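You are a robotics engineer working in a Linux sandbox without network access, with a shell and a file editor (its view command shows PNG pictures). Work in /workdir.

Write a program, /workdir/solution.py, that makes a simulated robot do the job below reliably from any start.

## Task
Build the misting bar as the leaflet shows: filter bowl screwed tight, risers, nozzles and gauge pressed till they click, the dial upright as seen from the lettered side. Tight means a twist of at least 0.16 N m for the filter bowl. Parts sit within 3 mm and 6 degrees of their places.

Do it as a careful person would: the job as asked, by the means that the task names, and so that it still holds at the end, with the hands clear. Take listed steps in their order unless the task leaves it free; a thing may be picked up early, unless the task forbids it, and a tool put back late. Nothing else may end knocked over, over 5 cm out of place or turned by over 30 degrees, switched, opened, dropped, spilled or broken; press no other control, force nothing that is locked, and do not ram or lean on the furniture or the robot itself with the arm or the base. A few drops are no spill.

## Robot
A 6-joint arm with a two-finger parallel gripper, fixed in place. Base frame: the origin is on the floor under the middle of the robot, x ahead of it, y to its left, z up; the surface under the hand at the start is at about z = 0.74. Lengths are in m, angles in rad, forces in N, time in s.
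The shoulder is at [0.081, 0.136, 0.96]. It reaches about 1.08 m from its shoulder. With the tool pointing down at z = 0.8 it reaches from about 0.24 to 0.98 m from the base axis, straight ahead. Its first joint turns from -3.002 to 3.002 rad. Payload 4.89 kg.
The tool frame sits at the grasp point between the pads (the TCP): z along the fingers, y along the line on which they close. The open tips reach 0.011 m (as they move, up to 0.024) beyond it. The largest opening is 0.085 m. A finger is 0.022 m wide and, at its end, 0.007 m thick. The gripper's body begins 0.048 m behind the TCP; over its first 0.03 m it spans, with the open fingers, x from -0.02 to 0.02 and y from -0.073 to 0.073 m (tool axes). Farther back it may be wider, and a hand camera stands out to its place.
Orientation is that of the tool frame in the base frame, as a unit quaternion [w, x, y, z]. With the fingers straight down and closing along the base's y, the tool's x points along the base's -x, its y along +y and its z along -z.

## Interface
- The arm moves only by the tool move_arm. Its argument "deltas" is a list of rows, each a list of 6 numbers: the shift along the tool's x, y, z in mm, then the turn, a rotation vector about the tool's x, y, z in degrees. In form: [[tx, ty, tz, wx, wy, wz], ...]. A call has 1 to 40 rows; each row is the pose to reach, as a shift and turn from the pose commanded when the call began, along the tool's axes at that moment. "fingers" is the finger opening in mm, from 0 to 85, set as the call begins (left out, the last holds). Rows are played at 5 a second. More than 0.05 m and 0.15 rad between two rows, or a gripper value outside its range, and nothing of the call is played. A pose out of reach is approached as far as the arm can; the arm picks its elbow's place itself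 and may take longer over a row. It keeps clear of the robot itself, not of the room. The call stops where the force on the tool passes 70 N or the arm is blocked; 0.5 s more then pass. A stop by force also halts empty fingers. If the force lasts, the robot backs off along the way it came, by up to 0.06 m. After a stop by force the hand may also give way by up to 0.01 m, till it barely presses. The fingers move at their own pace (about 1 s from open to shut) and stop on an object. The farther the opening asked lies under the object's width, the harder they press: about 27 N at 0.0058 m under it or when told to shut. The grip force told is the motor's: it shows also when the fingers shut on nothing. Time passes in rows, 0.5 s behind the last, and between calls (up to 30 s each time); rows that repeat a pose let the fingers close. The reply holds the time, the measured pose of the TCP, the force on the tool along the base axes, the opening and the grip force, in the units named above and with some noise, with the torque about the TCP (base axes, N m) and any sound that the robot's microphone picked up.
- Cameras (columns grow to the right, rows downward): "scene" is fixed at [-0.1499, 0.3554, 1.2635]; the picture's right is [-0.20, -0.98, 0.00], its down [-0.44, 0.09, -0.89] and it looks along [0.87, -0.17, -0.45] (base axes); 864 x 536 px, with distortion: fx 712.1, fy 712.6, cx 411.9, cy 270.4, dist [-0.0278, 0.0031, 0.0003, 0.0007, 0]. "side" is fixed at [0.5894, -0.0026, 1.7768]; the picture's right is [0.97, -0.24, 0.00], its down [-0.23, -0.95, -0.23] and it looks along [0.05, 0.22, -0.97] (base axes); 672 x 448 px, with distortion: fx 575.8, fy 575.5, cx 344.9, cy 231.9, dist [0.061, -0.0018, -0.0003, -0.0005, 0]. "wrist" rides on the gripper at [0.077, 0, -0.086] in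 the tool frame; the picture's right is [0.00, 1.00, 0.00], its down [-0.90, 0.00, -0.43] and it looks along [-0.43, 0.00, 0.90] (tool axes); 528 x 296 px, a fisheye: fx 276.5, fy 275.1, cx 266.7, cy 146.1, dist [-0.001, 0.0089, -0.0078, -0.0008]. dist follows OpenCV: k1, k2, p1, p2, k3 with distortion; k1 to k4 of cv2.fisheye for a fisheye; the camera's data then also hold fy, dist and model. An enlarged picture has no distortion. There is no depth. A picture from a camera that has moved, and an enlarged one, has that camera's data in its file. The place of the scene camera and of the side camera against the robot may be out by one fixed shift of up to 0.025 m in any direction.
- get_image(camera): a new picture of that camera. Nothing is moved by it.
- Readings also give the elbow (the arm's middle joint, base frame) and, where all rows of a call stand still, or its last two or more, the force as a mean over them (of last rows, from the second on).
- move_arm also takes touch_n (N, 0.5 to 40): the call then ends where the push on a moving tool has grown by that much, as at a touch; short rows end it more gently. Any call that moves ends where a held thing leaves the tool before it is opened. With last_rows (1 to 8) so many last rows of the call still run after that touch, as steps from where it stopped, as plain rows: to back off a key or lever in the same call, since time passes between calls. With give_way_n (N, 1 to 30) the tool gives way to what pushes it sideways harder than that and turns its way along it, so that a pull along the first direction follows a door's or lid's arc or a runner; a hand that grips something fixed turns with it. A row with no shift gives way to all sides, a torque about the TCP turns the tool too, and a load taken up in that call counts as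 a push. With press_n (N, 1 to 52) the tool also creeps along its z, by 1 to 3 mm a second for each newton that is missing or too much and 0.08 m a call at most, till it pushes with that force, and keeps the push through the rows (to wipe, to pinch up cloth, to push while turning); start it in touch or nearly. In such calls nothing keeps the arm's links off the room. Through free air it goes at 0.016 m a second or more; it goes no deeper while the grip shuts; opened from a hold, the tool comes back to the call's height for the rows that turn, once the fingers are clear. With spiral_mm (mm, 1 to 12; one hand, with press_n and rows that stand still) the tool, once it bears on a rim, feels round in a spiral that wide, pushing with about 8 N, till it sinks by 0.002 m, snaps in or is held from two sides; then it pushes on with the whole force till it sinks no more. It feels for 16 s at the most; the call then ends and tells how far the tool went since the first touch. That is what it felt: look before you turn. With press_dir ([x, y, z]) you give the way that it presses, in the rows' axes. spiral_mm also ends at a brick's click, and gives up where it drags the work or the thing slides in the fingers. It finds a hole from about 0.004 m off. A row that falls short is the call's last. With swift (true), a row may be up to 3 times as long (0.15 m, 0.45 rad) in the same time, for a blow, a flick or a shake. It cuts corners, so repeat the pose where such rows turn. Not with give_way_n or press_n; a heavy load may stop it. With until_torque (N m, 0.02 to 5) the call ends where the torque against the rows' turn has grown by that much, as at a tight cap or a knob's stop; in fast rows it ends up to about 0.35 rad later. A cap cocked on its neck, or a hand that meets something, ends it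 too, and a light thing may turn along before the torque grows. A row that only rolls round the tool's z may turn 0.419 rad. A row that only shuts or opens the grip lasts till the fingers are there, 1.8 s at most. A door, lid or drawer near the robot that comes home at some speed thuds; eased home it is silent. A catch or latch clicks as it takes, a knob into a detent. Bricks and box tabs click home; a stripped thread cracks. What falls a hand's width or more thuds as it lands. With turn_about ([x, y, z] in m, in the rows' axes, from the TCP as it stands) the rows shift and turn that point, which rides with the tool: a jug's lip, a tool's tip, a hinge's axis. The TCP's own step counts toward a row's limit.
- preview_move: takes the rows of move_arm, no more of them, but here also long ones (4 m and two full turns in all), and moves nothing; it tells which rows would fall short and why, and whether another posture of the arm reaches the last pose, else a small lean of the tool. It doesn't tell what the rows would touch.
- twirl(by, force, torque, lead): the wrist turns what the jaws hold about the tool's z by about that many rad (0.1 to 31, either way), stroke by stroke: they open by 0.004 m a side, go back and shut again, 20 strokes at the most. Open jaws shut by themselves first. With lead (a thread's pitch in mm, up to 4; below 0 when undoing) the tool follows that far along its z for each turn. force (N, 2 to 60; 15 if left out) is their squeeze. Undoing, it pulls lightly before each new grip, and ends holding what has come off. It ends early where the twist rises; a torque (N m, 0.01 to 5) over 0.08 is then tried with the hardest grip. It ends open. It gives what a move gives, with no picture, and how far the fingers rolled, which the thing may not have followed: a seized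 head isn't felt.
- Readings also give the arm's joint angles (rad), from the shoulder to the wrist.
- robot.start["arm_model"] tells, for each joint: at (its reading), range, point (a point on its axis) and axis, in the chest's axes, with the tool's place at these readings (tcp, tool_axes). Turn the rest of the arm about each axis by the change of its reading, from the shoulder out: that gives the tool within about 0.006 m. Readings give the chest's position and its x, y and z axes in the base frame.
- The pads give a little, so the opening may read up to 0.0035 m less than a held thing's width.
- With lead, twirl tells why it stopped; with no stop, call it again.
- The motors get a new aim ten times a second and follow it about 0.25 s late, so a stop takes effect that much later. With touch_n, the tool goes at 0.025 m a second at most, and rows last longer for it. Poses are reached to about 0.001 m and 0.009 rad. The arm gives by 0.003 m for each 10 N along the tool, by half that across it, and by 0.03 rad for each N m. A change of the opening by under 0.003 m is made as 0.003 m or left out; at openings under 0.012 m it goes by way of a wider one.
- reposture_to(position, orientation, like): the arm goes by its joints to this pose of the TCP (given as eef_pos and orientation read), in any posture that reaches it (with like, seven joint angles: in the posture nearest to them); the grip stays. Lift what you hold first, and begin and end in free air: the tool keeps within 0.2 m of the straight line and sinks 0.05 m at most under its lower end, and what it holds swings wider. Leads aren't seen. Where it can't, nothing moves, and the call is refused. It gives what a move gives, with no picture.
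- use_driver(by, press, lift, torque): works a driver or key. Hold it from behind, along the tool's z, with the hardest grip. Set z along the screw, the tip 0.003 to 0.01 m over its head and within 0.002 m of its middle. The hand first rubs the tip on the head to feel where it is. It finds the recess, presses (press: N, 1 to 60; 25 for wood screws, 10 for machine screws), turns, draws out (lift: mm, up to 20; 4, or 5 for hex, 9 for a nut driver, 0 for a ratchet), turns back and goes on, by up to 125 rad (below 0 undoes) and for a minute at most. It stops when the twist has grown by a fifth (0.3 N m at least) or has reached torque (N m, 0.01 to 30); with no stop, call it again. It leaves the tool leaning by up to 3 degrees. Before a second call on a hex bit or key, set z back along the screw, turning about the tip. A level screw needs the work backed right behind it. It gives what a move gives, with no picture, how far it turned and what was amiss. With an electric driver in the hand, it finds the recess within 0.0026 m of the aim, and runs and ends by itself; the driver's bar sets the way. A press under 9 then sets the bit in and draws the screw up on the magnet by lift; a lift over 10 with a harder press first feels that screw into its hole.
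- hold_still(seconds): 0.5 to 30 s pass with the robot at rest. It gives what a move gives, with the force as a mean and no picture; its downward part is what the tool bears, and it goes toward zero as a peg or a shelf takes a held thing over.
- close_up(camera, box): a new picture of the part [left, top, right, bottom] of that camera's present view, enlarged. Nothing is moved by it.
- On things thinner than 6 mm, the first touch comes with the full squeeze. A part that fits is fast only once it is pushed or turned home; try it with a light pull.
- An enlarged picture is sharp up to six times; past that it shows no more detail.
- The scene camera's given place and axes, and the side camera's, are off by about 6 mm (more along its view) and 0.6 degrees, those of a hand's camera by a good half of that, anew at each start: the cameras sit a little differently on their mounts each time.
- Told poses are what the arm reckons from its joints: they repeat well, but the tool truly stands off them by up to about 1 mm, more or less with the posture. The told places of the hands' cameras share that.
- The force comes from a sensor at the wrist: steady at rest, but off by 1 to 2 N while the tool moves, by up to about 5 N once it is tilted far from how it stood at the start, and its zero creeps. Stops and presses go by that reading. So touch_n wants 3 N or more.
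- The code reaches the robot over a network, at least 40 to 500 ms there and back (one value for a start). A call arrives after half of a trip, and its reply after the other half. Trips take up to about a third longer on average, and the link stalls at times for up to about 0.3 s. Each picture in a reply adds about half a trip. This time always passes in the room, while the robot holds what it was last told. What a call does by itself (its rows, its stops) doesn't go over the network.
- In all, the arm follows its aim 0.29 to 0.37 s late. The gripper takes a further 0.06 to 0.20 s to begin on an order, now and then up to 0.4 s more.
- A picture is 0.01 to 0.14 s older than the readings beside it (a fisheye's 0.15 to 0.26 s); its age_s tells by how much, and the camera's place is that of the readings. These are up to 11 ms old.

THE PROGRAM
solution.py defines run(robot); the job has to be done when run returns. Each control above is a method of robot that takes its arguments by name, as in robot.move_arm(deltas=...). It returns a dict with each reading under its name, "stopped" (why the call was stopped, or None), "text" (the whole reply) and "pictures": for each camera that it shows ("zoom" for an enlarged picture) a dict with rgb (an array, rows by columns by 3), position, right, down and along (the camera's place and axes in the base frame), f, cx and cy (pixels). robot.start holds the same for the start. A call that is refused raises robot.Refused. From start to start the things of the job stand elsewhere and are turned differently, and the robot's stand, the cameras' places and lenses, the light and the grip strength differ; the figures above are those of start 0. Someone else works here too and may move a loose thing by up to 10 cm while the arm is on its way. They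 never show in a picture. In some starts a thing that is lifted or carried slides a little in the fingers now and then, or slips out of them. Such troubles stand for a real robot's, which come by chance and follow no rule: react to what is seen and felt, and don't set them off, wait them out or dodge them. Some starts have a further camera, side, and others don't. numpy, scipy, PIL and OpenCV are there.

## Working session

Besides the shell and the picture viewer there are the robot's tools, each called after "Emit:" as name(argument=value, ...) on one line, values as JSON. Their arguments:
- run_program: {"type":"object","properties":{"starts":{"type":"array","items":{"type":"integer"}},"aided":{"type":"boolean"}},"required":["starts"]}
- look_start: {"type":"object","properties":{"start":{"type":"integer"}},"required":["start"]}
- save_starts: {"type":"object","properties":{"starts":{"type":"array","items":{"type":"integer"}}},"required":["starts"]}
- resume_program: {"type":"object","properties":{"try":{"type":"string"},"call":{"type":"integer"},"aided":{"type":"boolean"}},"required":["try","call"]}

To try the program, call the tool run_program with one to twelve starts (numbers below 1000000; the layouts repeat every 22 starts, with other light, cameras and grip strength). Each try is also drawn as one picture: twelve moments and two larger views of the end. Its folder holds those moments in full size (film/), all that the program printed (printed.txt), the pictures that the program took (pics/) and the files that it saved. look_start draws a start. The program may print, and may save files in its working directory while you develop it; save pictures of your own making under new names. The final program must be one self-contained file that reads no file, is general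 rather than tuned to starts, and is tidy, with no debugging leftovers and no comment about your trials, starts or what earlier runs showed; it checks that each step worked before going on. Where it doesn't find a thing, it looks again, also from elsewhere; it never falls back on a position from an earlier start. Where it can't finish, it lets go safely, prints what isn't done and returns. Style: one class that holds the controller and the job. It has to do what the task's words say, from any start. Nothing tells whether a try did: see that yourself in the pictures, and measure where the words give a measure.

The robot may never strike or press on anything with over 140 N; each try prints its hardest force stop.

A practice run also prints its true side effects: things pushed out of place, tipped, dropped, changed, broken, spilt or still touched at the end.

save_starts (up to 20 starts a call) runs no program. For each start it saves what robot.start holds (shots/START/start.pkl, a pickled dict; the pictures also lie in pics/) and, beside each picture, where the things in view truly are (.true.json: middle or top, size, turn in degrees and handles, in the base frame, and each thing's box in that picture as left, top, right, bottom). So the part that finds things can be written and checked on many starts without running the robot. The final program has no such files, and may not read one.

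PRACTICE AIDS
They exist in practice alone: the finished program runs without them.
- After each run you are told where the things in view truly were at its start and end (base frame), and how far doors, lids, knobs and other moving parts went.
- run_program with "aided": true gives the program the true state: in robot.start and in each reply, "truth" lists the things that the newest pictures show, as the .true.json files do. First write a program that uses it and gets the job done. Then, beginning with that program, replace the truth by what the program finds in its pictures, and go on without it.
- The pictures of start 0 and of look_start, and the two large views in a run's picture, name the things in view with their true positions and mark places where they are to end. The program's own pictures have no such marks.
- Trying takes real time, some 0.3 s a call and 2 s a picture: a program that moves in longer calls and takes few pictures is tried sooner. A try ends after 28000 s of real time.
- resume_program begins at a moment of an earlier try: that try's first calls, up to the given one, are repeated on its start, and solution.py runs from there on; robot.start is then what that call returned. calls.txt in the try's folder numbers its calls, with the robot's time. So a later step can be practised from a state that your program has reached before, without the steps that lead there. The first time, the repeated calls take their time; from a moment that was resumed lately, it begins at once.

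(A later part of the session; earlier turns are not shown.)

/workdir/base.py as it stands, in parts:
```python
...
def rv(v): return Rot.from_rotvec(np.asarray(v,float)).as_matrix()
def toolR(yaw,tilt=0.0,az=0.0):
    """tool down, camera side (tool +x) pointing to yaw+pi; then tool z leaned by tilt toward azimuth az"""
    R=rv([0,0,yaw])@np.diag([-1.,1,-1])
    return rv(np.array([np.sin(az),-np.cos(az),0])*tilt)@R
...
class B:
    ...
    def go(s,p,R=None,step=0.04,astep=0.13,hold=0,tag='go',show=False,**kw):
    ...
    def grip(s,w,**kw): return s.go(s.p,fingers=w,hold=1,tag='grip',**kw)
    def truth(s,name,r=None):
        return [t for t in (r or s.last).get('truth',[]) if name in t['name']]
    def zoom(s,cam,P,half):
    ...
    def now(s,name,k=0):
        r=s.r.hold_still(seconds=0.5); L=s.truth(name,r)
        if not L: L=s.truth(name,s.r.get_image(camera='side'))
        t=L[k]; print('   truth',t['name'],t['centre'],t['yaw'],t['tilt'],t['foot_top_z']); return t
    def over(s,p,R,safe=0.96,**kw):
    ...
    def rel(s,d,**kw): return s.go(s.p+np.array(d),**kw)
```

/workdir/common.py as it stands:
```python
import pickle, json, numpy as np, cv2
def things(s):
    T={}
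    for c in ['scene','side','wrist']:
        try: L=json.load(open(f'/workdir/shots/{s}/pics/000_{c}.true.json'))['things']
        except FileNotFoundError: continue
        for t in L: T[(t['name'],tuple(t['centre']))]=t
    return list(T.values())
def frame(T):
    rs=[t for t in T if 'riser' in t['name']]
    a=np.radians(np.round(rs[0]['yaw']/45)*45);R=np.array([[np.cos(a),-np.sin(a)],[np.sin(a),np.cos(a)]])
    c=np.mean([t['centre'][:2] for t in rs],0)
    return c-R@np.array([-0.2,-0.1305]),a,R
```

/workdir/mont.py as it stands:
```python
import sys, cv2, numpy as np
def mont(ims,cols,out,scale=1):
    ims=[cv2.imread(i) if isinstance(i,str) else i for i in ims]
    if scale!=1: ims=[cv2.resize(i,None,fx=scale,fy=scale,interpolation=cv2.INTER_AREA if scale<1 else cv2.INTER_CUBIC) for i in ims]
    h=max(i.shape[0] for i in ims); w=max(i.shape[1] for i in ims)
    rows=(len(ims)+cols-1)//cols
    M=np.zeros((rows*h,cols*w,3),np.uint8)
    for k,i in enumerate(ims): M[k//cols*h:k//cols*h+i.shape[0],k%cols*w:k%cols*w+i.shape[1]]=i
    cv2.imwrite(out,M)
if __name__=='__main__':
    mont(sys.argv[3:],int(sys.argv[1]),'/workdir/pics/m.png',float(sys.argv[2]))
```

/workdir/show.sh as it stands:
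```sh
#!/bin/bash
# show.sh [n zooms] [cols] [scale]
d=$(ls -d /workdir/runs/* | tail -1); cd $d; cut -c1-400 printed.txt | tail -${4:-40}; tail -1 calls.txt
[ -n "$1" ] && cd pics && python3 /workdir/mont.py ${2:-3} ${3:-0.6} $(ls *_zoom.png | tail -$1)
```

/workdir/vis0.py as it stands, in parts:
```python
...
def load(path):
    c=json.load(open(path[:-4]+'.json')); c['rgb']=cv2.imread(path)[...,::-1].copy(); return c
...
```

Emit:
resume_program(try="015_start3", call=304, aided=true)

```text
start 3: the program ran to its end; ended at 696 s after 89 calls; force stops 0; side effects: none; picture: runs/016_start3/film.png
truly, at the start (base frame, m): nozzle strainer middle [0.347, -0.737, 0.752], turned -16.0 degrees; nozzle strainer middle [0.223, -0.758, 0.752], turned 78.0 degrees; nozzle strainer middle [0.365, -0.42, 0.752], turned -66.0 degrees; nozzle strainer middle [0.26, -0.794, 0.752], turned 18.0 degrees; filter cartridge middle [0.266, -0.337, 0.763], turned -102.0 degrees; blue riser middle [0.419, -0.288, 0.799], turned -135.0 degrees; blue mist nozzle middle [0.645, -0.373, 0.751], turned -121.0 degrees; red riser middle [0.492, -0.215, 0.784], turned -135.0 degrees; red mist nozzle middle [0.345, -0.27, 0.751], turned 91.0 degrees; green riser middle [0.455, -0.252, 0.807], turned -135.0 degrees; green mist nozzle middle [0.514, -0.305, 0.751], turned 63.0 degrees; yellow riser middle [0.382, -0.325, 0.792], turned -135.0 degrees; yellow mist nozzle middle [0.478, -0.595, 0.751], turned -20.0 degrees; pressure gauge middle [0.63, -0.278, 0.761], turned -90.0 degrees; filter bowl middle [0.125, -0.591, 0.762], turned 137.0 degrees; pumice jug middle [0.599, -0.117, 0.803], turned 135.0 degrees
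truly, at the end (base frame, m): nozzle strainer middle [0.347, -0.737, 0.752], turned -16.0 degrees; nozzle strainer middle [0.223, -0.758, 0.752], turned 78.0 degrees; nozzle strainer middle [0.38, -0.512, 0.859], turned -65.0 degrees; nozzle strainer middle [0.26, -0.794, 0.752], turned 18.0 degrees; filter cartridge middle [0.292, -0.599, 0.809], turned -103.0 degrees; blue riser middle [0.496, -0.395, 0.828], turned -120.0 degrees; blue mist nozzle middle [0.418, -0.473, 0.888], turned 136.0 degrees; red riser middle [0.409, -0.383, 0.75], turned 174.0 degrees; red mist nozzle middle [0.379, -0.512, 0.867], turned 135.0 degrees; green riser middle [0.418, -0.473, 0.835], turned -135.0 degrees; green mist nozzle middle [0.514, -0.305, 0.751], turned 63.0 degrees; yellow riser middle [0.379, -0.512, 0.82], turned -135.0 degrees; yellow mist nozzle middle [0.478, -0.595, 0.751], turned -20.0 degrees; pressure gauge middle [0.338, -0.553, 0.799], turned -134.0 degrees; filter bowl middle [0.293, -0.598, 0.809], turned 124.0 degrees; misting manifold middle [0.388, -0.503, 0.77], turned -135.0 degrees
t nozzle [0.379, -0.512, 0.866] 135.0 2 [0.85, 0.882]
go t 592.3 p [0.3653, -0.4987, 0.8828] F [0.7, -0.1, 17.2] T [-0.17, -0.15, 0.05] w 0.0215 28.7 stop  {'mean force': [0.04, -0.07, 15.53]} []
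   truth red mist nozzle [0.379, -0.512, 0.866] 135.0 2 [0.85, 0.882]
go t 595.9 p [0.3651, -0.4987, 0.8826] F [-0.8, -1.5, 21.2] T [-0.26, -0.22, 0.04] w 0.0215 28.5 stop  {'mean force': [0.67, -0.21, 19.19]} []
   truth red mist nozzle [0.379, -0.512, 0.866] 135.0 2 [0.85, 0.882]
go t 599.5 p [0.3646, -0.4987, 0.8822] F [0.5, -0.5, 23.4] T [-0.28, -0.29, 0.07] w 0.0215 29.2 stop  {'mean force': [0.59, -0.52, 23.36]} []
   truth red mist nozzle [0.378, -0.512, 0.866] 135.0 1 [0.85, 0.882]
go t 603.5 p [0.3655, -0.4989, 0.8832] F [0.4, -0.9, 3.3] T [0.02, 0.03, 0.05] w 0.0215 28.6 stop  {} []
   truth red mist nozzle [0.379, -0.512, 0.866] 135.0 1 [0.851, 0.882]
   truth red mist nozzle [0.379, -0.512, 0.867] 135.0 0 [0.851, 0.882]
   truth blue mist nozzle [0.645, -0.373, 0.751] -121.0 90 [0.74, 0.762]
   truth green riser [0.418, -0.473, 0.835] -135.0 0 [0.778, 0.892]
q [-1.07  0.64  1.16  1.33  0.91  0.88]
go t 635.0 p [0.637, -0.3859, 0.7696] F [0.5, -1.3, -0.1] T [0.15, 0.02, 0.12] w 0.0403 0.0 stop  {} []
grip t 638.4 p [0.6369, -0.386, 0.7697] F [0.4, -1.3, -0.1] T [0.15, 0.01, 0.12] w 0.0215 28.6 stop  {'mean force': [0.39, -1.26, -0.18]} []
   truth blue mist nozzle [0.644, -0.373, 0.801] 144.0 90 [0.79, 0.812]
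q [-1.32  0.03  2.26  3.    1.2  -0.4 ]
   truth blue mist nozzle [0.418, -0.473, 0.922] 136.0 1 [0.907, 0.938]
err [0. 0. 0.]
go t 669.3 p [0.4045, -0.4602, 0.9025] F [0.4, -0.9, 1.2] T [0.11, 0.08, 0.04] w 0.0215 28.5 stop stopped in row 21: the force on the tool changed by as much as was asked; the commanded po {} []
   truth blue mist nozzle [0.418, -0.473, 0.888] 136.0 1 [0.872, 0.903]
   truth blue mist nozzle [0.418, -0.473, 0.888] 136.0 0 [0.872, 0.903]
q [-1.15  0.24  1.61  1.86  1.57 -0.37]
go t 689.4 p [0.4182, -0.4743, 0.9269] F [0.2, 0.0, 0.5] T [-0.01, 0.03, 0.02] w 0.0 19.5 stop stopped in row 8: the force on the tool changed by as much as was asked; the commanded pos {} []
go t 693.3 p [0.4185, -0.4744, 0.9268] F [0.3, 0.1, 4.0] T [-0.08, -0.02, 0.04] w 0.0 19.2 stop stopped in row 16: the force on the tool changed by as much as was asked; the commanded po {} []
go t 694.4 p [0.418, -0.4738, 0.9758] F [0.1, 0.3, 0.1] T [-0.06, 0.03, 0.01] w 0.0 19.3 stop  {} []
   truth blue mist nozzle [0.418, -0.473, 0.888] 136.0 0 [0.872, 0.903]
```

```bash
cd /workdir; ./show.sh 20 6 0.5 70
```

```text
   truth red mist nozzle [0.345, -0.27, 0.751] 91.0 90 [0.74, 0.762]
   truth yellow riser [0.379, -0.512, 0.82] -135.0 0 [0.778, 0.862]
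q [-0.64 -0.35  2.58  2.78  2.17 -2.4 ]
go t 550.4 p [0.3445, -0.2542, 0.7695] F [0.7, -0.6, 0.9] T [0.1, 0.09, -0.03] w 0.0396 0.0 stop  {} []
grip t 553.9 p [0.3446, -0.2541, 0.7696] F [0.4, -0.5, 1.1] T [0.06, 0.08, -0.02] w 0.0215 28.3 stop  {'mean force': [0.37, -0.52, 1.16]} []
   truth red mist nozzle [0.345, -0.271, 0.8] -91.0 88 [0.789, 0.812]
q [-1.44  0.05  2.23  2.95  1.13 -0.5 ]
   truth red mist nozzle [0.379, -0.512, 0.891] 135.0 2 [0.875, 0.907]
err [0. 0. 0.]
go t 581.3 p [0.3659, -0.4986, 0.8838] F [0.5, -0.4, 1.2] T [0.0, 0.07, 0.0] w 0.0215 28.9 stop stopped in row 16: the force on the tool changed by as much as was asked; the commanded po {} []
   truth red mist nozzle [0.379, -0.512, 0.867] 135.0 2 [0.851, 0.883]
go t 585.1 p [0.3656, -0.4985, 0.8833] F [0.4, -0.2, 8.3] T [-0.07, -0.01, 0.0] w 0.0215 29.1 stop  {'mean force': [0.37, -0.28, 7.22]} []
   truth red mist nozzle [0.379, -0.512, 0.866] 135.0 2 [0.85, 0.882]
go t 588.7 p [0.3652, -0.4985, 0.8831] F [0.7, -0.5, 10.9] T [-0.12, -0.07, 0.01] w 0.0215 28.7 stop  {'mean force': [0.73, -0.47, 11.32]} []
   truth red mist nozzle [0.379, -0.512, 0.866] 135.0 2 [0.85, 0.882]
go t 592.3 p [0.3653, -0.4987, 0.8828] F [0.7, -0.1, 17.2] T [-0.17, -0.15, 0.05] w 0.0215 28.7 stop  {'mean force': [0.04, -0.07, 15.53]} []
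   truth red mist nozzle [0.379, -0.512, 0.866] 135.0 2 [0.85, 0.882]
go t 595.9 p [0.3651, -0.4987, 0.8826] F [-0.8, -1.5, 21.2] T [-0.26, -0.22, 0.04] w 0.0215 28.5 stop  {'mean force': [0.67, -0.21, 19.19]} []
   truth red mist nozzle [0.379, -0.512, 0.866] 135.0 2 [0.85, 0.882]
go t 599.5 p [0.3646, -0.4987, 0.8822] F [0.5, -0.5, 23.4] T [-0.28, -0.29, 0.07] w 0.0215 29.2 stop  {'mean force': [0.59, -0.52, 23.36]} []
   truth red mist nozzle [0.378, -0.512, 0.866] 135.0 1 [0.85, 0.882]
go t 603.5 p [0.3655, -0.4989, 0.8832] F [0.4, -0.9, 3.3] T [0.02, 0.03, 0.05] w 0.0215 28.6 stop  {} []
   truth red mist nozzle [0.379, -0.512, 0.866] 135.0 1 [0.851, 0.882]
   truth red mist nozzle [0.379, -0.512, 0.867] 135.0 0 [0.851, 0.882]
   truth blue mist nozzle [0.645, -0.373, 0.751] -121.0 90 [0.74, 0.762]
   truth green riser [0.418, -0.473, 0.835] -135.0 0 [0.778, 0.892]
q [-1.07  0.64  1.16  1.33  0.91  0.88]
go t 635.0 p [0.637, -0.3859, 0.7696] F [0.5, -1.3, -0.1] T [0.15, 0.02, 0.12] w 0.0403 0.0 stop  {} []
grip t 638.4 p [0.6369, -0.386, 0.7697] F [0.4, -1.3, -0.1] T [0.15, 0.01, 0.12] w 0.0215 28.6 stop  {'mean force': [0.39, -1.26, -0.18]} []
   truth blue mist nozzle [0.644, -0.373, 0.801] 144.0 90 [0.79, 0.812]
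q [-1.32  0.03  2.26  3.    1.2  -0.4 ]
   truth blue mist nozzle [0.418, -0.473, 0.922] 136.0 1 [0.907, 0.938]
err [0. 0. 0.]
go t 669.3 p [0.4045, -0.4602, 0.9025] F [0.4, -0.9, 1.2] T [0.11, 0.08, 0.04] w 0.0215 28.5 stop stopped in row 21: the force on the tool changed by as much as was asked; the commanded po {} []
   truth blue mist nozzle [0.418, -0.473, 0.888] 136.0 1 [0.872, 0.903]
   truth blue mist nozzle [0.418, -0.473, 0.888] 136.0 0 [0.872, 0.903]
q [-1.15  0.24  1.61  1.86  1.57 -0.37]
go t 689.4 p [0.4182, -0.4743, 0.9269] F [0.2, 0.0, 0.5] T [-0.01, 0.03, 0.02] w 0.0 19.5 stop stopped in row 8: the force on the tool changed by as much as was asked; the commanded pos {} []
go t 693.3 p [0.4185, -0.4744, 0.9268] F [0.3, 0.1, 4.0] T [-0.08, -0.02, 0.04] w 0.0 19.2 stop stopped in row 16: the force on the tool changed by as much as was asked; the commanded po {} []
go t 694.4 p [0.418, -0.4738, 0.9758] F [0.1, 0.3, 0.1] T [-0.06, 0.03, 0.01] w 0.0 19.3 stop  {} []
   truth blue mist nozzle [0.418, -0.473, 0.888] 136.0 0 [0.872, 0.903]
393 695.6 s close_up
```

View /workdir/pics/m.png

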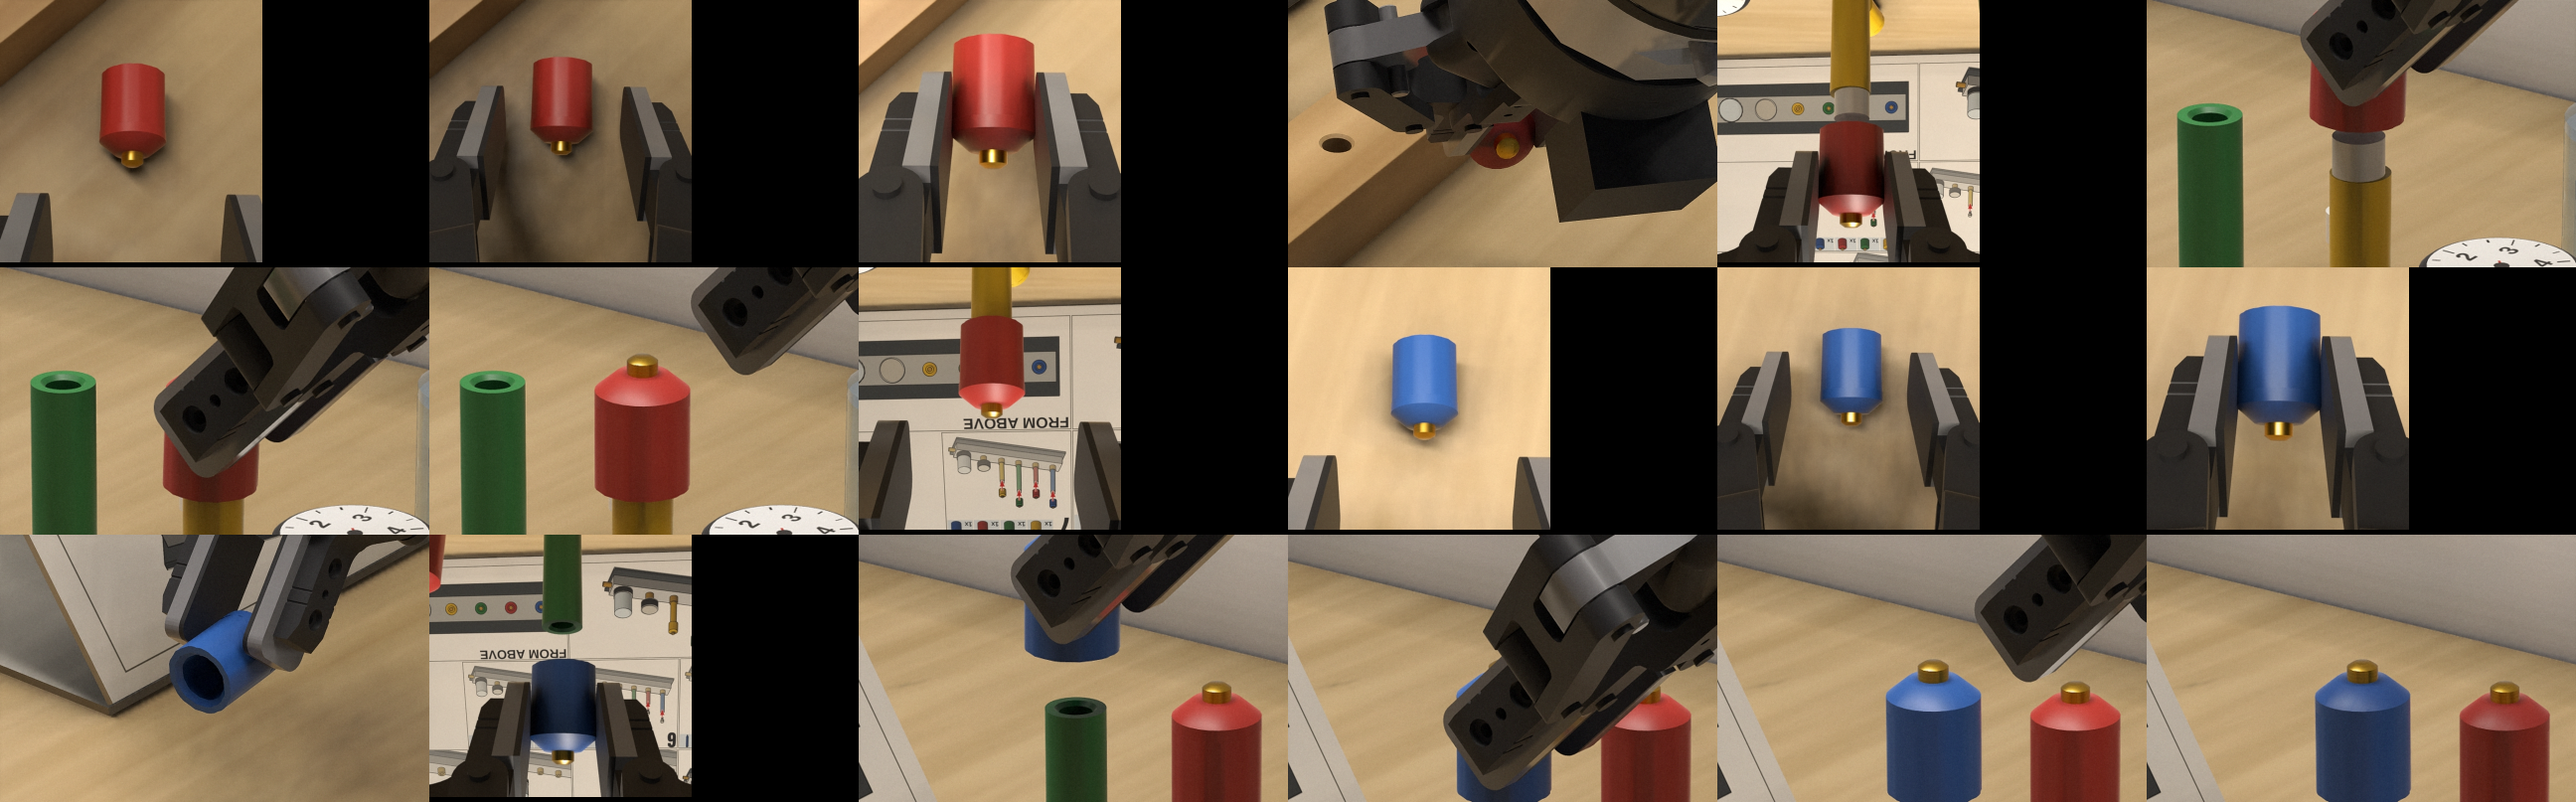

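```bash
cd /workdir; cat > solution.py <<'E'
import sys; sys.path.insert(0,'/workdir')
from base import *
def run(robot):
    robot.start=robot.hold_still(seconds=0.5)
    b=B(robot); Z=np.array([0,0,1.])
    o=np.array([0.388,-0.5035,0.74]); a=np.radians(-135); Rb=rv([0,0,a])
    W=lambda x,y,z: o+Rb@np.array([x,y,z])
    R0=toolR(a+np.pi/2)
    b.rel(0.08*Z)
    r=robot.get_image(camera='side')
    L=[t for t in b.truth('strainer',r) if t['centre'][2]<0.76]
    L.sort(key=lambda t:np.hypot(*t['centre'][:2])); t=L[0]; c=np.array(t['centre']); c[2]=0.74+0.039
    tt=b.now('green riser'); top=np.array(tt['centre']); top[2]=tt['foot_top_z'][1]
    b.over(c,R0,fingers=30,safe=1.0); b.go(c+0.04*Z,R0); b.go(c,R0,step=0.02,hold=2); b.grip(3,show=True); b.rel(0.05*Z,hold=4)
    g=top+(0.039+0.005)*Z+Rb@np.array([0,0.001,0]); b.over(g,R0,safe=1.0); b.go(g,R0,hold=2); b.go(g,R0,hold=4)
    b.rel(-0.025*Z,step=0.002,touch_n=3,show=True); b.grip(30); b.rel(0.03*Z,hold=4)
    for n,m,mode in [('green','green',0)]:
        t=b.now(n+' mist'); c=np.array(t['centre']); y=np.radians(t['yaw']); ax=np.array([np.cos(y),np.sin(y),0])
        z=(-ax-Z)/2**.5; x=(-ax+Z)/2**.5; Rg=np.stack([x,np.cross(z,x),z],1)
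        g=c+0.003*Z-0.021*z
        b.over(g-0.06*z,Rg,fingers=36,safe=1.0); b.go(g-0.06*z,Rg,hold=4); b.go(g,Rg,step=0.005,touch_n=4,show=True); b.go(b.p,hold=4); b.zoom('wrist',c,0.04)
        b.grip(10,show=True); inh=b.R.T@(c-b.p); b.rel(0.05*Z,hold=4); b.now(n+' mist')
        h=Rb@np.array([0,1.,0]); z=(h-Z)/2**.5; x=(-h-Z)/2**.5; Rp=np.stack([x,np.cross(z,x),z],1)
        P=top+(0.0155+0.009+0.006)*Z-Rp@inh
        b.over(P,Rp,safe=1.02); b.go(P,Rp,hold=2); b.go(P,Rp,hold=4); b.zoom('wrist',top+0.01*Z,0.04); b.zoom('scene',top+0.01*Z,0.03); t=b.now(n+' mist')
        e=top-np.array(t['centre']); e[2]=0; print('err',e); b.rel(e+Rb@np.array([0.001,0,0]),hold=2)
        b.rel(-0.04*Z,step=0.002,touch_n=4,show=True); b.now(n+' mist'); b.zoom('scene',top+0.01*Z,0.03)
        for F in (8,12,16,20,24,28,32):
            r=b.go(b.p,hold=8,press_n=F,press_dir=[float(v) for v in b.R.T@-Z],show=True); b.now(n+' mist')
            if 'heard' in r: break
        b.rel(0.01*Z,step=0.001,touch_n=10,show=True); b.now(n+' mist')
        b.grip(40); b.go(b.p-0.05*b.R[:,2],hold=4); b.now(n+' mist'); b.zoom('scene',top+0.01*Z,0.03); b.zoom('wrist',top+0.01*Z,0.04)
    t=b.now('gauge'); c=np.array(t['centre']); c[2]=0.74+0.083
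    b.over(c,R0,fingers=52,safe=1.02); b.go(c+0.04*Z,R0); b.go(c,R0,step=0.01,hold=2,touch_n=4); b.grip(30,show=True); b.now('gauge')
    b.go(b.p,rv([0,0,0.25])@b.R,astep=0.03,until_torque=0.3,show=True); b.now('gauge')
    b.rel(0.006*Z,step=0.001,touch_n=8,show=True); b.now('gauge'); b.grip(52); b.rel(0.06*Z); b.now('gauge')
E
```

```text
(no output)
```

Emit:
resume_program(try="014_start3", call=275, aided=true)

```text
start 3: the program ran to its end; ended at 613 s after 71 calls; force stops 0; side effects: none; picture: runs/017_start3/film.png
truly, at the start (base frame, m): nozzle strainer middle [0.347, -0.737, 0.752], turned -16.0 degrees; nozzle strainer middle [0.223, -0.758, 0.752], turned 78.0 degrees; nozzle strainer middle [0.365, -0.42, 0.752], turned -66.0 degrees; nozzle strainer middle [0.26, -0.794, 0.752], turned 18.0 degrees; filter cartridge middle [0.266, -0.337, 0.763], turned -102.0 degrees; blue riser middle [0.419, -0.288, 0.799], turned -135.0 degrees; blue mist nozzle middle [0.645, -0.373, 0.751], turned -121.0 degrees; red riser middle [0.492, -0.215, 0.784], turned -135.0 degrees; red mist nozzle middle [0.345, -0.27, 0.751], turned 91.0 degrees; green riser middle [0.455, -0.252, 0.807], turned -135.0 degrees; green mist nozzle middle [0.514, -0.305, 0.751], turned 63.0 degrees; yellow riser middle [0.382, -0.325, 0.792], turned -135.0 degrees; yellow mist nozzle middle [0.478, -0.595, 0.751], turned -20.0 degrees; pressure gauge middle [0.63, -0.278, 0.761], turned -90.0 degrees; filter bowl middle [0.125, -0.591, 0.762], turned 137.0 degrees; pumice jug middle [0.599, -0.117, 0.803], turned 135.0 degrees
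truly, at the end (base frame, m): nozzle strainer middle [0.347, -0.737, 0.752], turned -16.0 degrees; nozzle strainer middle [0.223, -0.758, 0.752], turned 78.0 degrees; nozzle strainer middle [0.418, -0.473, 0.889], turned -66.0 degrees; nozzle strainer middle [0.26, -0.794, 0.752], turned 18.0 degrees; filter cartridge middle [0.292, -0.599, 0.809], turned -103.0 degrees; blue riser middle [0.496, -0.395, 0.828], turned -120.0 degrees; blue mist nozzle middle [0.645, -0.373, 0.751], turned -121.0 degrees; red riser middle [0.409, -0.383, 0.75], turned 174.0 degrees; red mist nozzle middle [0.345, -0.27, 0.751], turned 91.0 degrees; green riser middle [0.418, -0.473, 0.835], turned -135.0 degrees; green mist nozzle middle [0.418, -0.473, 0.898], turned 121.0 degrees; yellow riser middle [0.379, -0.512, 0.82], turned -135.0 degrees; yellow mist nozzle middle [0.478, -0.595, 0.751], turned -20.0 degrees; pressure gauge middle [0.338, -0.553, 0.799], turned -132.0 degrees; filter bowl middle [0.293, -0.598, 0.809], turned 124.0 degrees; misting manifold middle [0.388, -0.503, 0.77], turned -135.0 degrees
.32, 0.68]} []
   truth green mist nozzle [0.514, -0.305, 0.8] 157.0 90 [0.789, 0.811]
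q [-1.32  0.03  2.26  3.    1.2  -0.4 ]
   truth green mist nozzle [0.418, -0.472, 0.923] 122.0 3 [0.906, 0.939]
err [ 0.    -0.001  0.   ]
go t 565.3 p [0.404, -0.4615, 0.9216] F [0.5, -1.1, 0.2] T [0.06, 0.04, 0.08] w 0.0211 28.6 stop stopped in row 11: the force on the tool changed by as much as was asked; the commanded po {} []
   truth green mist nozzle [0.417, -0.473, 0.907] 122.0 3 [0.891, 0.923]
go t 569.0 p [0.4045, -0.4611, 0.9174] F [0.6, 1.7, 6.5] T [0.09, -0.02, 0.07] w 0.0211 28.9 stop  {'mean force': [0.89, 1.24, 5.28]} []
   truth green mist nozzle [0.417, -0.473, 0.902] 122.0 3 [0.886, 0.919]
go t 572.6 p [0.4047, -0.4611, 0.9156] F [0.6, 1.0, 12.1] T [-0.03, -0.06, 0.05] w 0.0211 28.6 stop  {'mean force': [0.66, 1.26, 10.69]} []
   truth green mist nozzle [0.417, -0.473, 0.901] 122.0 2 [0.885, 0.917]
go t 576.3 p [0.405, -0.4614, 0.9107] F [1.4, 0.3, 15.4] T [-0.06, -0.13, 0.07] w 0.0211 28.8 stop  {'mean force': [1.9, 0.46, 12.97], 'heard': 'snap'} []
   truth green mist nozzle [0.417, -0.473, 0.896] 121.0 2 [0.88, 0.912]
go t 580.3 p [0.405, -0.4617, 0.9119] F [2.2, -0.8, -6.4] T [0.15, 0.07, 0.09] w 0.0211 29.0 stop  {} []
   truth green mist nozzle [0.417, -0.473, 0.898] 121.0 2 [0.882, 0.914]
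   truth green mist nozzle [0.418, -0.473, 0.898] 121.0 2 [0.882, 0.914]
   truth pressure gauge [0.338, -0.553, 0.799] -134.0 0 [0.778, 0.82]
q [-1.32  0.3   1.54  1.84  1.57 -0.54]
go t 601.9 p [0.3381, -0.5534, 0.8393] F [0.0, 0.1, 0.3] T [-0.07, 0.02, 0.05] w 0.0525 0.1 stop stopped in row 4: the force on the tool changed by as much as was asked; the commanded pos {} []
grip t 603.6 p [0.3381, -0.5535, 0.8396] F [0.2, 0.1, 0.3] T [-0.1, 0.06, 0.03] w 0.04 24.1 stop  {'mean force': [0.07, 0.18, 0.24]} []
   truth pressure gauge [0.338, -0.553, 0.799] -134.0 0 [0.778, 0.82]
go t 605.9 p [0.3381, -0.5535, 0.8396] F [0.2, 0.0, 0.1] T [-0.03, 0.0, 0.11] w 0.04 23.6 stop stopped in row 3: the torque grew by the amount asked; the commanded pose is now the measu {} []
   truth pressure gauge [0.338, -0.553, 0.799] -132.0 0 [0.778, 0.82]
go t 608.7 p [0.3381, -0.5535, 0.8396] F [0.1, 0.8, 0.1] T [-0.02, 0.07, 0.09] w 0.04 23.9 stop stopped in row 6: the force on the tool changed by as much as was asked; the commanded pos {} []
   truth pressure gauge [0.338, -0.553, 0.799] -132.0 0 [0.778, 0.82]
   truth pressure gauge [0.338, -0.553, 0.799] -132.0 0 [0.778, 0.82]
```

```bash
cd /workdir; ./show.sh 20 6 0.5 70
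```

```text
   truth green riser [0.418, -0.473, 0.835] -135.0 0 [0.778, 0.892]
q [-1.2   0.08  1.86  1.94  1.57 -0.42]
grip t 503.9 p [0.3651, -0.4191, 0.7791] F [-0.1, 0.0, 0.2] T [-0.02, -0.03, 0.03] w 0.0118 20.5 stop  {'mean force': [0.04, -0.09, 0.18]} []
q [-1.15  0.26  1.65  1.91  1.57 -0.36]
go t 516.0 p [0.4194, -0.4742, 0.9298] F [-0.6, 0.4, 0.0] T [-0.05, -0.05, 0.06] w 0.0118 20.6 stop stopped in row 5: the force on the tool changed by as much as was asked; the commanded pos {} []
   truth green mist nozzle [0.514, -0.305, 0.751] 63.0 90 [0.74, 0.762]
q [-0.42  0.26  1.83  2.04  2.35 -1.5 ]
go t 535.3 p [0.5211, -0.2912, 0.7695] F [0.5, -0.4, 0.7] T [0.09, 0.06, -0.04] w 0.0355 0.0 stop  {} []
grip t 538.7 p [0.521, -0.2912, 0.7695] F [0.5, -0.2, 0.6] T [0.07, 0.06, -0.04] w 0.0215 28.8 stop  {'mean force': [0.53, -0.32, 0.68]} []
   truth green mist nozzle [0.514, -0.305, 0.8] 157.0 90 [0.789, 0.811]
q [-1.32  0.03  2.26  3.    1.2  -0.4 ]
   truth green mist nozzle [0.418, -0.472, 0.923] 122.0 3 [0.906, 0.939]
err [ 0.    -0.001  0.   ]
go t 565.3 p [0.404, -0.4615, 0.9216] F [0.5, -1.1, 0.2] T [0.06, 0.04, 0.08] w 0.0211 28.6 stop stopped in row 11: the force on the tool changed by as much as was asked; the commanded po {} []
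   truth green mist nozzle [0.417, -0.473, 0.907] 122.0 3 [0.891, 0.923]
go t 569.0 p [0.4045, -0.4611, 0.9174] F [0.6, 1.7, 6.5] T [0.09, -0.02, 0.07] w 0.0211 28.9 stop  {'mean force': [0.89, 1.24, 5.28]} []
   truth green mist nozzle [0.417, -0.473, 0.902] 122.0 3 [0.886, 0.919]
go t 572.6 p [0.4047, -0.4611, 0.9156] F [0.6, 1.0, 12.1] T [-0.03, -0.06, 0.05] w 0.0211 28.6 stop  {'mean force': [0.66, 1.26, 10.69]} []
   truth green mist nozzle [0.417, -0.473, 0.901] 122.0 2 [0.885, 0.917]
go t 576.3 p [0.405, -0.4614, 0.9107] F [1.4, 0.3, 15.4] T [-0.06, -0.13, 0.07] w 0.0211 28.8 stop  {'mean force': [1.9, 0.46, 12.97], 'heard': 'snap'} []
   truth green mist nozzle [0.417, -0.473, 0.896] 121.0 2 [0.88, 0.912]
go t 580.3 p [0.405, -0.4617, 0.9119] F [2.2, -0.8, -6.4] T [0.15, 0.07, 0.09] w 0.0211 29.0 stop  {} []
   truth green mist nozzle [0.417, -0.473, 0.898] 121.0 2 [0.882, 0.914]
   truth green mist nozzle [0.418, -0.473, 0.898] 121.0 2 [0.882, 0.914]
   truth pressure gauge [0.338, -0.553, 0.799] -134.0 0 [0.778, 0.82]
q [-1.32  0.3   1.54  1.84  1.57 -0.54]
go t 601.9 p [0.3381, -0.5534, 0.8393] F [0.0, 0.1, 0.3] T [-0.07, 0.02, 0.05] w 0.0525 0.1 stop stopped in row 4: the force on the tool changed by as much as was asked; the commanded pos {} []
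grip t 603.6 p [0.3381, -0.5535, 0.8396] F [0.2, 0.1, 0.3] T [-0.1, 0.06, 0.03] w 0.04 24.1 stop  {'mean force': [0.07, 0.18, 0.24]} []
   truth pressure gauge [0.338, -0.553, 0.799] -134.0 0 [0.778, 0.82]
go t 605.9 p [0.3381, -0.5535, 0.8396] F [0.2, 0.0, 0.1] T [-0.03, 0.0, 0.11] w 0.04 23.6 stop stopped in row 3: the torque grew by the amount asked; the commanded pose is now the measu {} []
   truth pressure gauge [0.338, -0.553, 0.799] -132.0 0 [0.778, 0.82]
go t 608.7 p [0.3381, -0.5535, 0.8396] F [0.1, 0.8, 0.1] T [-0.02, 0.07, 0.09] w 0.04 23.9 stop stopped in row 6: the force on the tool changed by as much as was asked; the commanded pos {} []
   truth pressure gauge [0.338, -0.553, 0.799] -132.0 0 [0.778, 0.82]
   truth pressure gauge [0.338, -0.553, 0.799] -132.0 0 [0.778, 0.82]
346 613.3 s hold_still
```

```bash
cd /workdir
grep -n "gauge\|snap" runs/014_start3/printed.txt | cut -c1-200; python3 - <<'E'
import sys; sys.path.insert(0,'/workdir')
from common import *
import pickle
ims=[]
for s in [0,1,2,3,4,5,7,8,9,13,15,19]:
    d=pickle.load(open(f'shots/{s}/start.pkl','rb')); c=d['pictures']['side']; o,a,R=frame(things(s))
    xs=np.arange(-0.7,0.5,0.002); ys=np.arange(0.5,-0.4,-0.002); X,Y=np.meshgrid(xs,ys)
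    P=np.stack([X,Y],-1)@R.T+o; P=np.concatenate([P,np.full(X.shape+(1,),0.74)],-1)
    M=np.array([c['right'],c['down'],c['along']]); q=(P-c['position'])@M.T
    K=np.array([[c['f'],0,c['cx']],[0,c['fy'],c['cy']],[0,0,1]])
    uv=cv2.projectPoints(q.reshape(-1,3),np.zeros(3),np.zeros(3),K,c['dist'])[0].reshape(X.shape+(2,)).astype(np.float32)
    ims.append(cv2.remap(c['rgb'][...,::-1],uv[...,0],uv[...,1],1))
from mont import mont
mont(ims,4,'pics/m.png',0.85)
E
```

```text
1:   truth pressure gauge [0.63, -0.278, 0.761] -90.0 0 [0.74, 0.782]
3:   truth pressure gauge [0.63, -0.278, 0.761] -90.0 0 [0.74, 0.782]
6:   truth pressure gauge [0.339, -0.552, 0.819] -128.0 0 [0.798, 0.84]
8:   truth pressure gauge [0.338, -0.552, 0.81] -128.0 1 [0.789, 0.832]
10:   truth pressure gauge [0.338, -0.553, 0.802] -128.0 1 [0.78, 0.823]
12:   truth pressure gauge [0.338, -0.553, 0.8] -128.0 1 [0.779, 0.821]
13:go t 303.9 p [0.3382, -0.5532, 0.8221] F [-5.1, -0.2, 20.4] T [0.0, 0.08, 0.01] w 0.0396 24.1 stop  {'mean force': [-4.95, -0.63, 18.37], 'heard': 'snap'} []
14:   truth pressure gauge [0.338, -0.553, 0.799] -128.0 0 [0.778, 0.82]
16:   truth pressure gauge [0.338, -0.553, 0.799] -127.0 0 [0.778, 0.82]
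17:   truth pressure gauge [0.338, -0.553, 0.799] -127.0 0 [0.778, 0.82]
28:go t 348.6 p [0.3796, -0.513, 0.8546] F [-1.7, 0.2, 17.8] T [0.08, 0.14, 0.06] w 0.0141 23.1 stop  {'mean force': [-1.48, -0.08, 16.66], 'heard': 'snap'} []
43:go t 393.2 p [0.4185, -0.4745, 0.88] F [-1.4, 3.0, 18.9] T [0.2, -0.03, 0.02] w 0.0141 20.6 stop  {'mean force': [-1.35, 3.27, 16.86], 'heard': 'snap'} []
71:go t 481.6 p [0.4958, -0.3958, 0.8588] F [-1.3, -0.8, -5.1] T [0.0, -0.01, 0.08] w 0.0141 19.7 stop stopped in row 4: it sank and bears again, or is held from two sides; the commanded pose i {'mean
```

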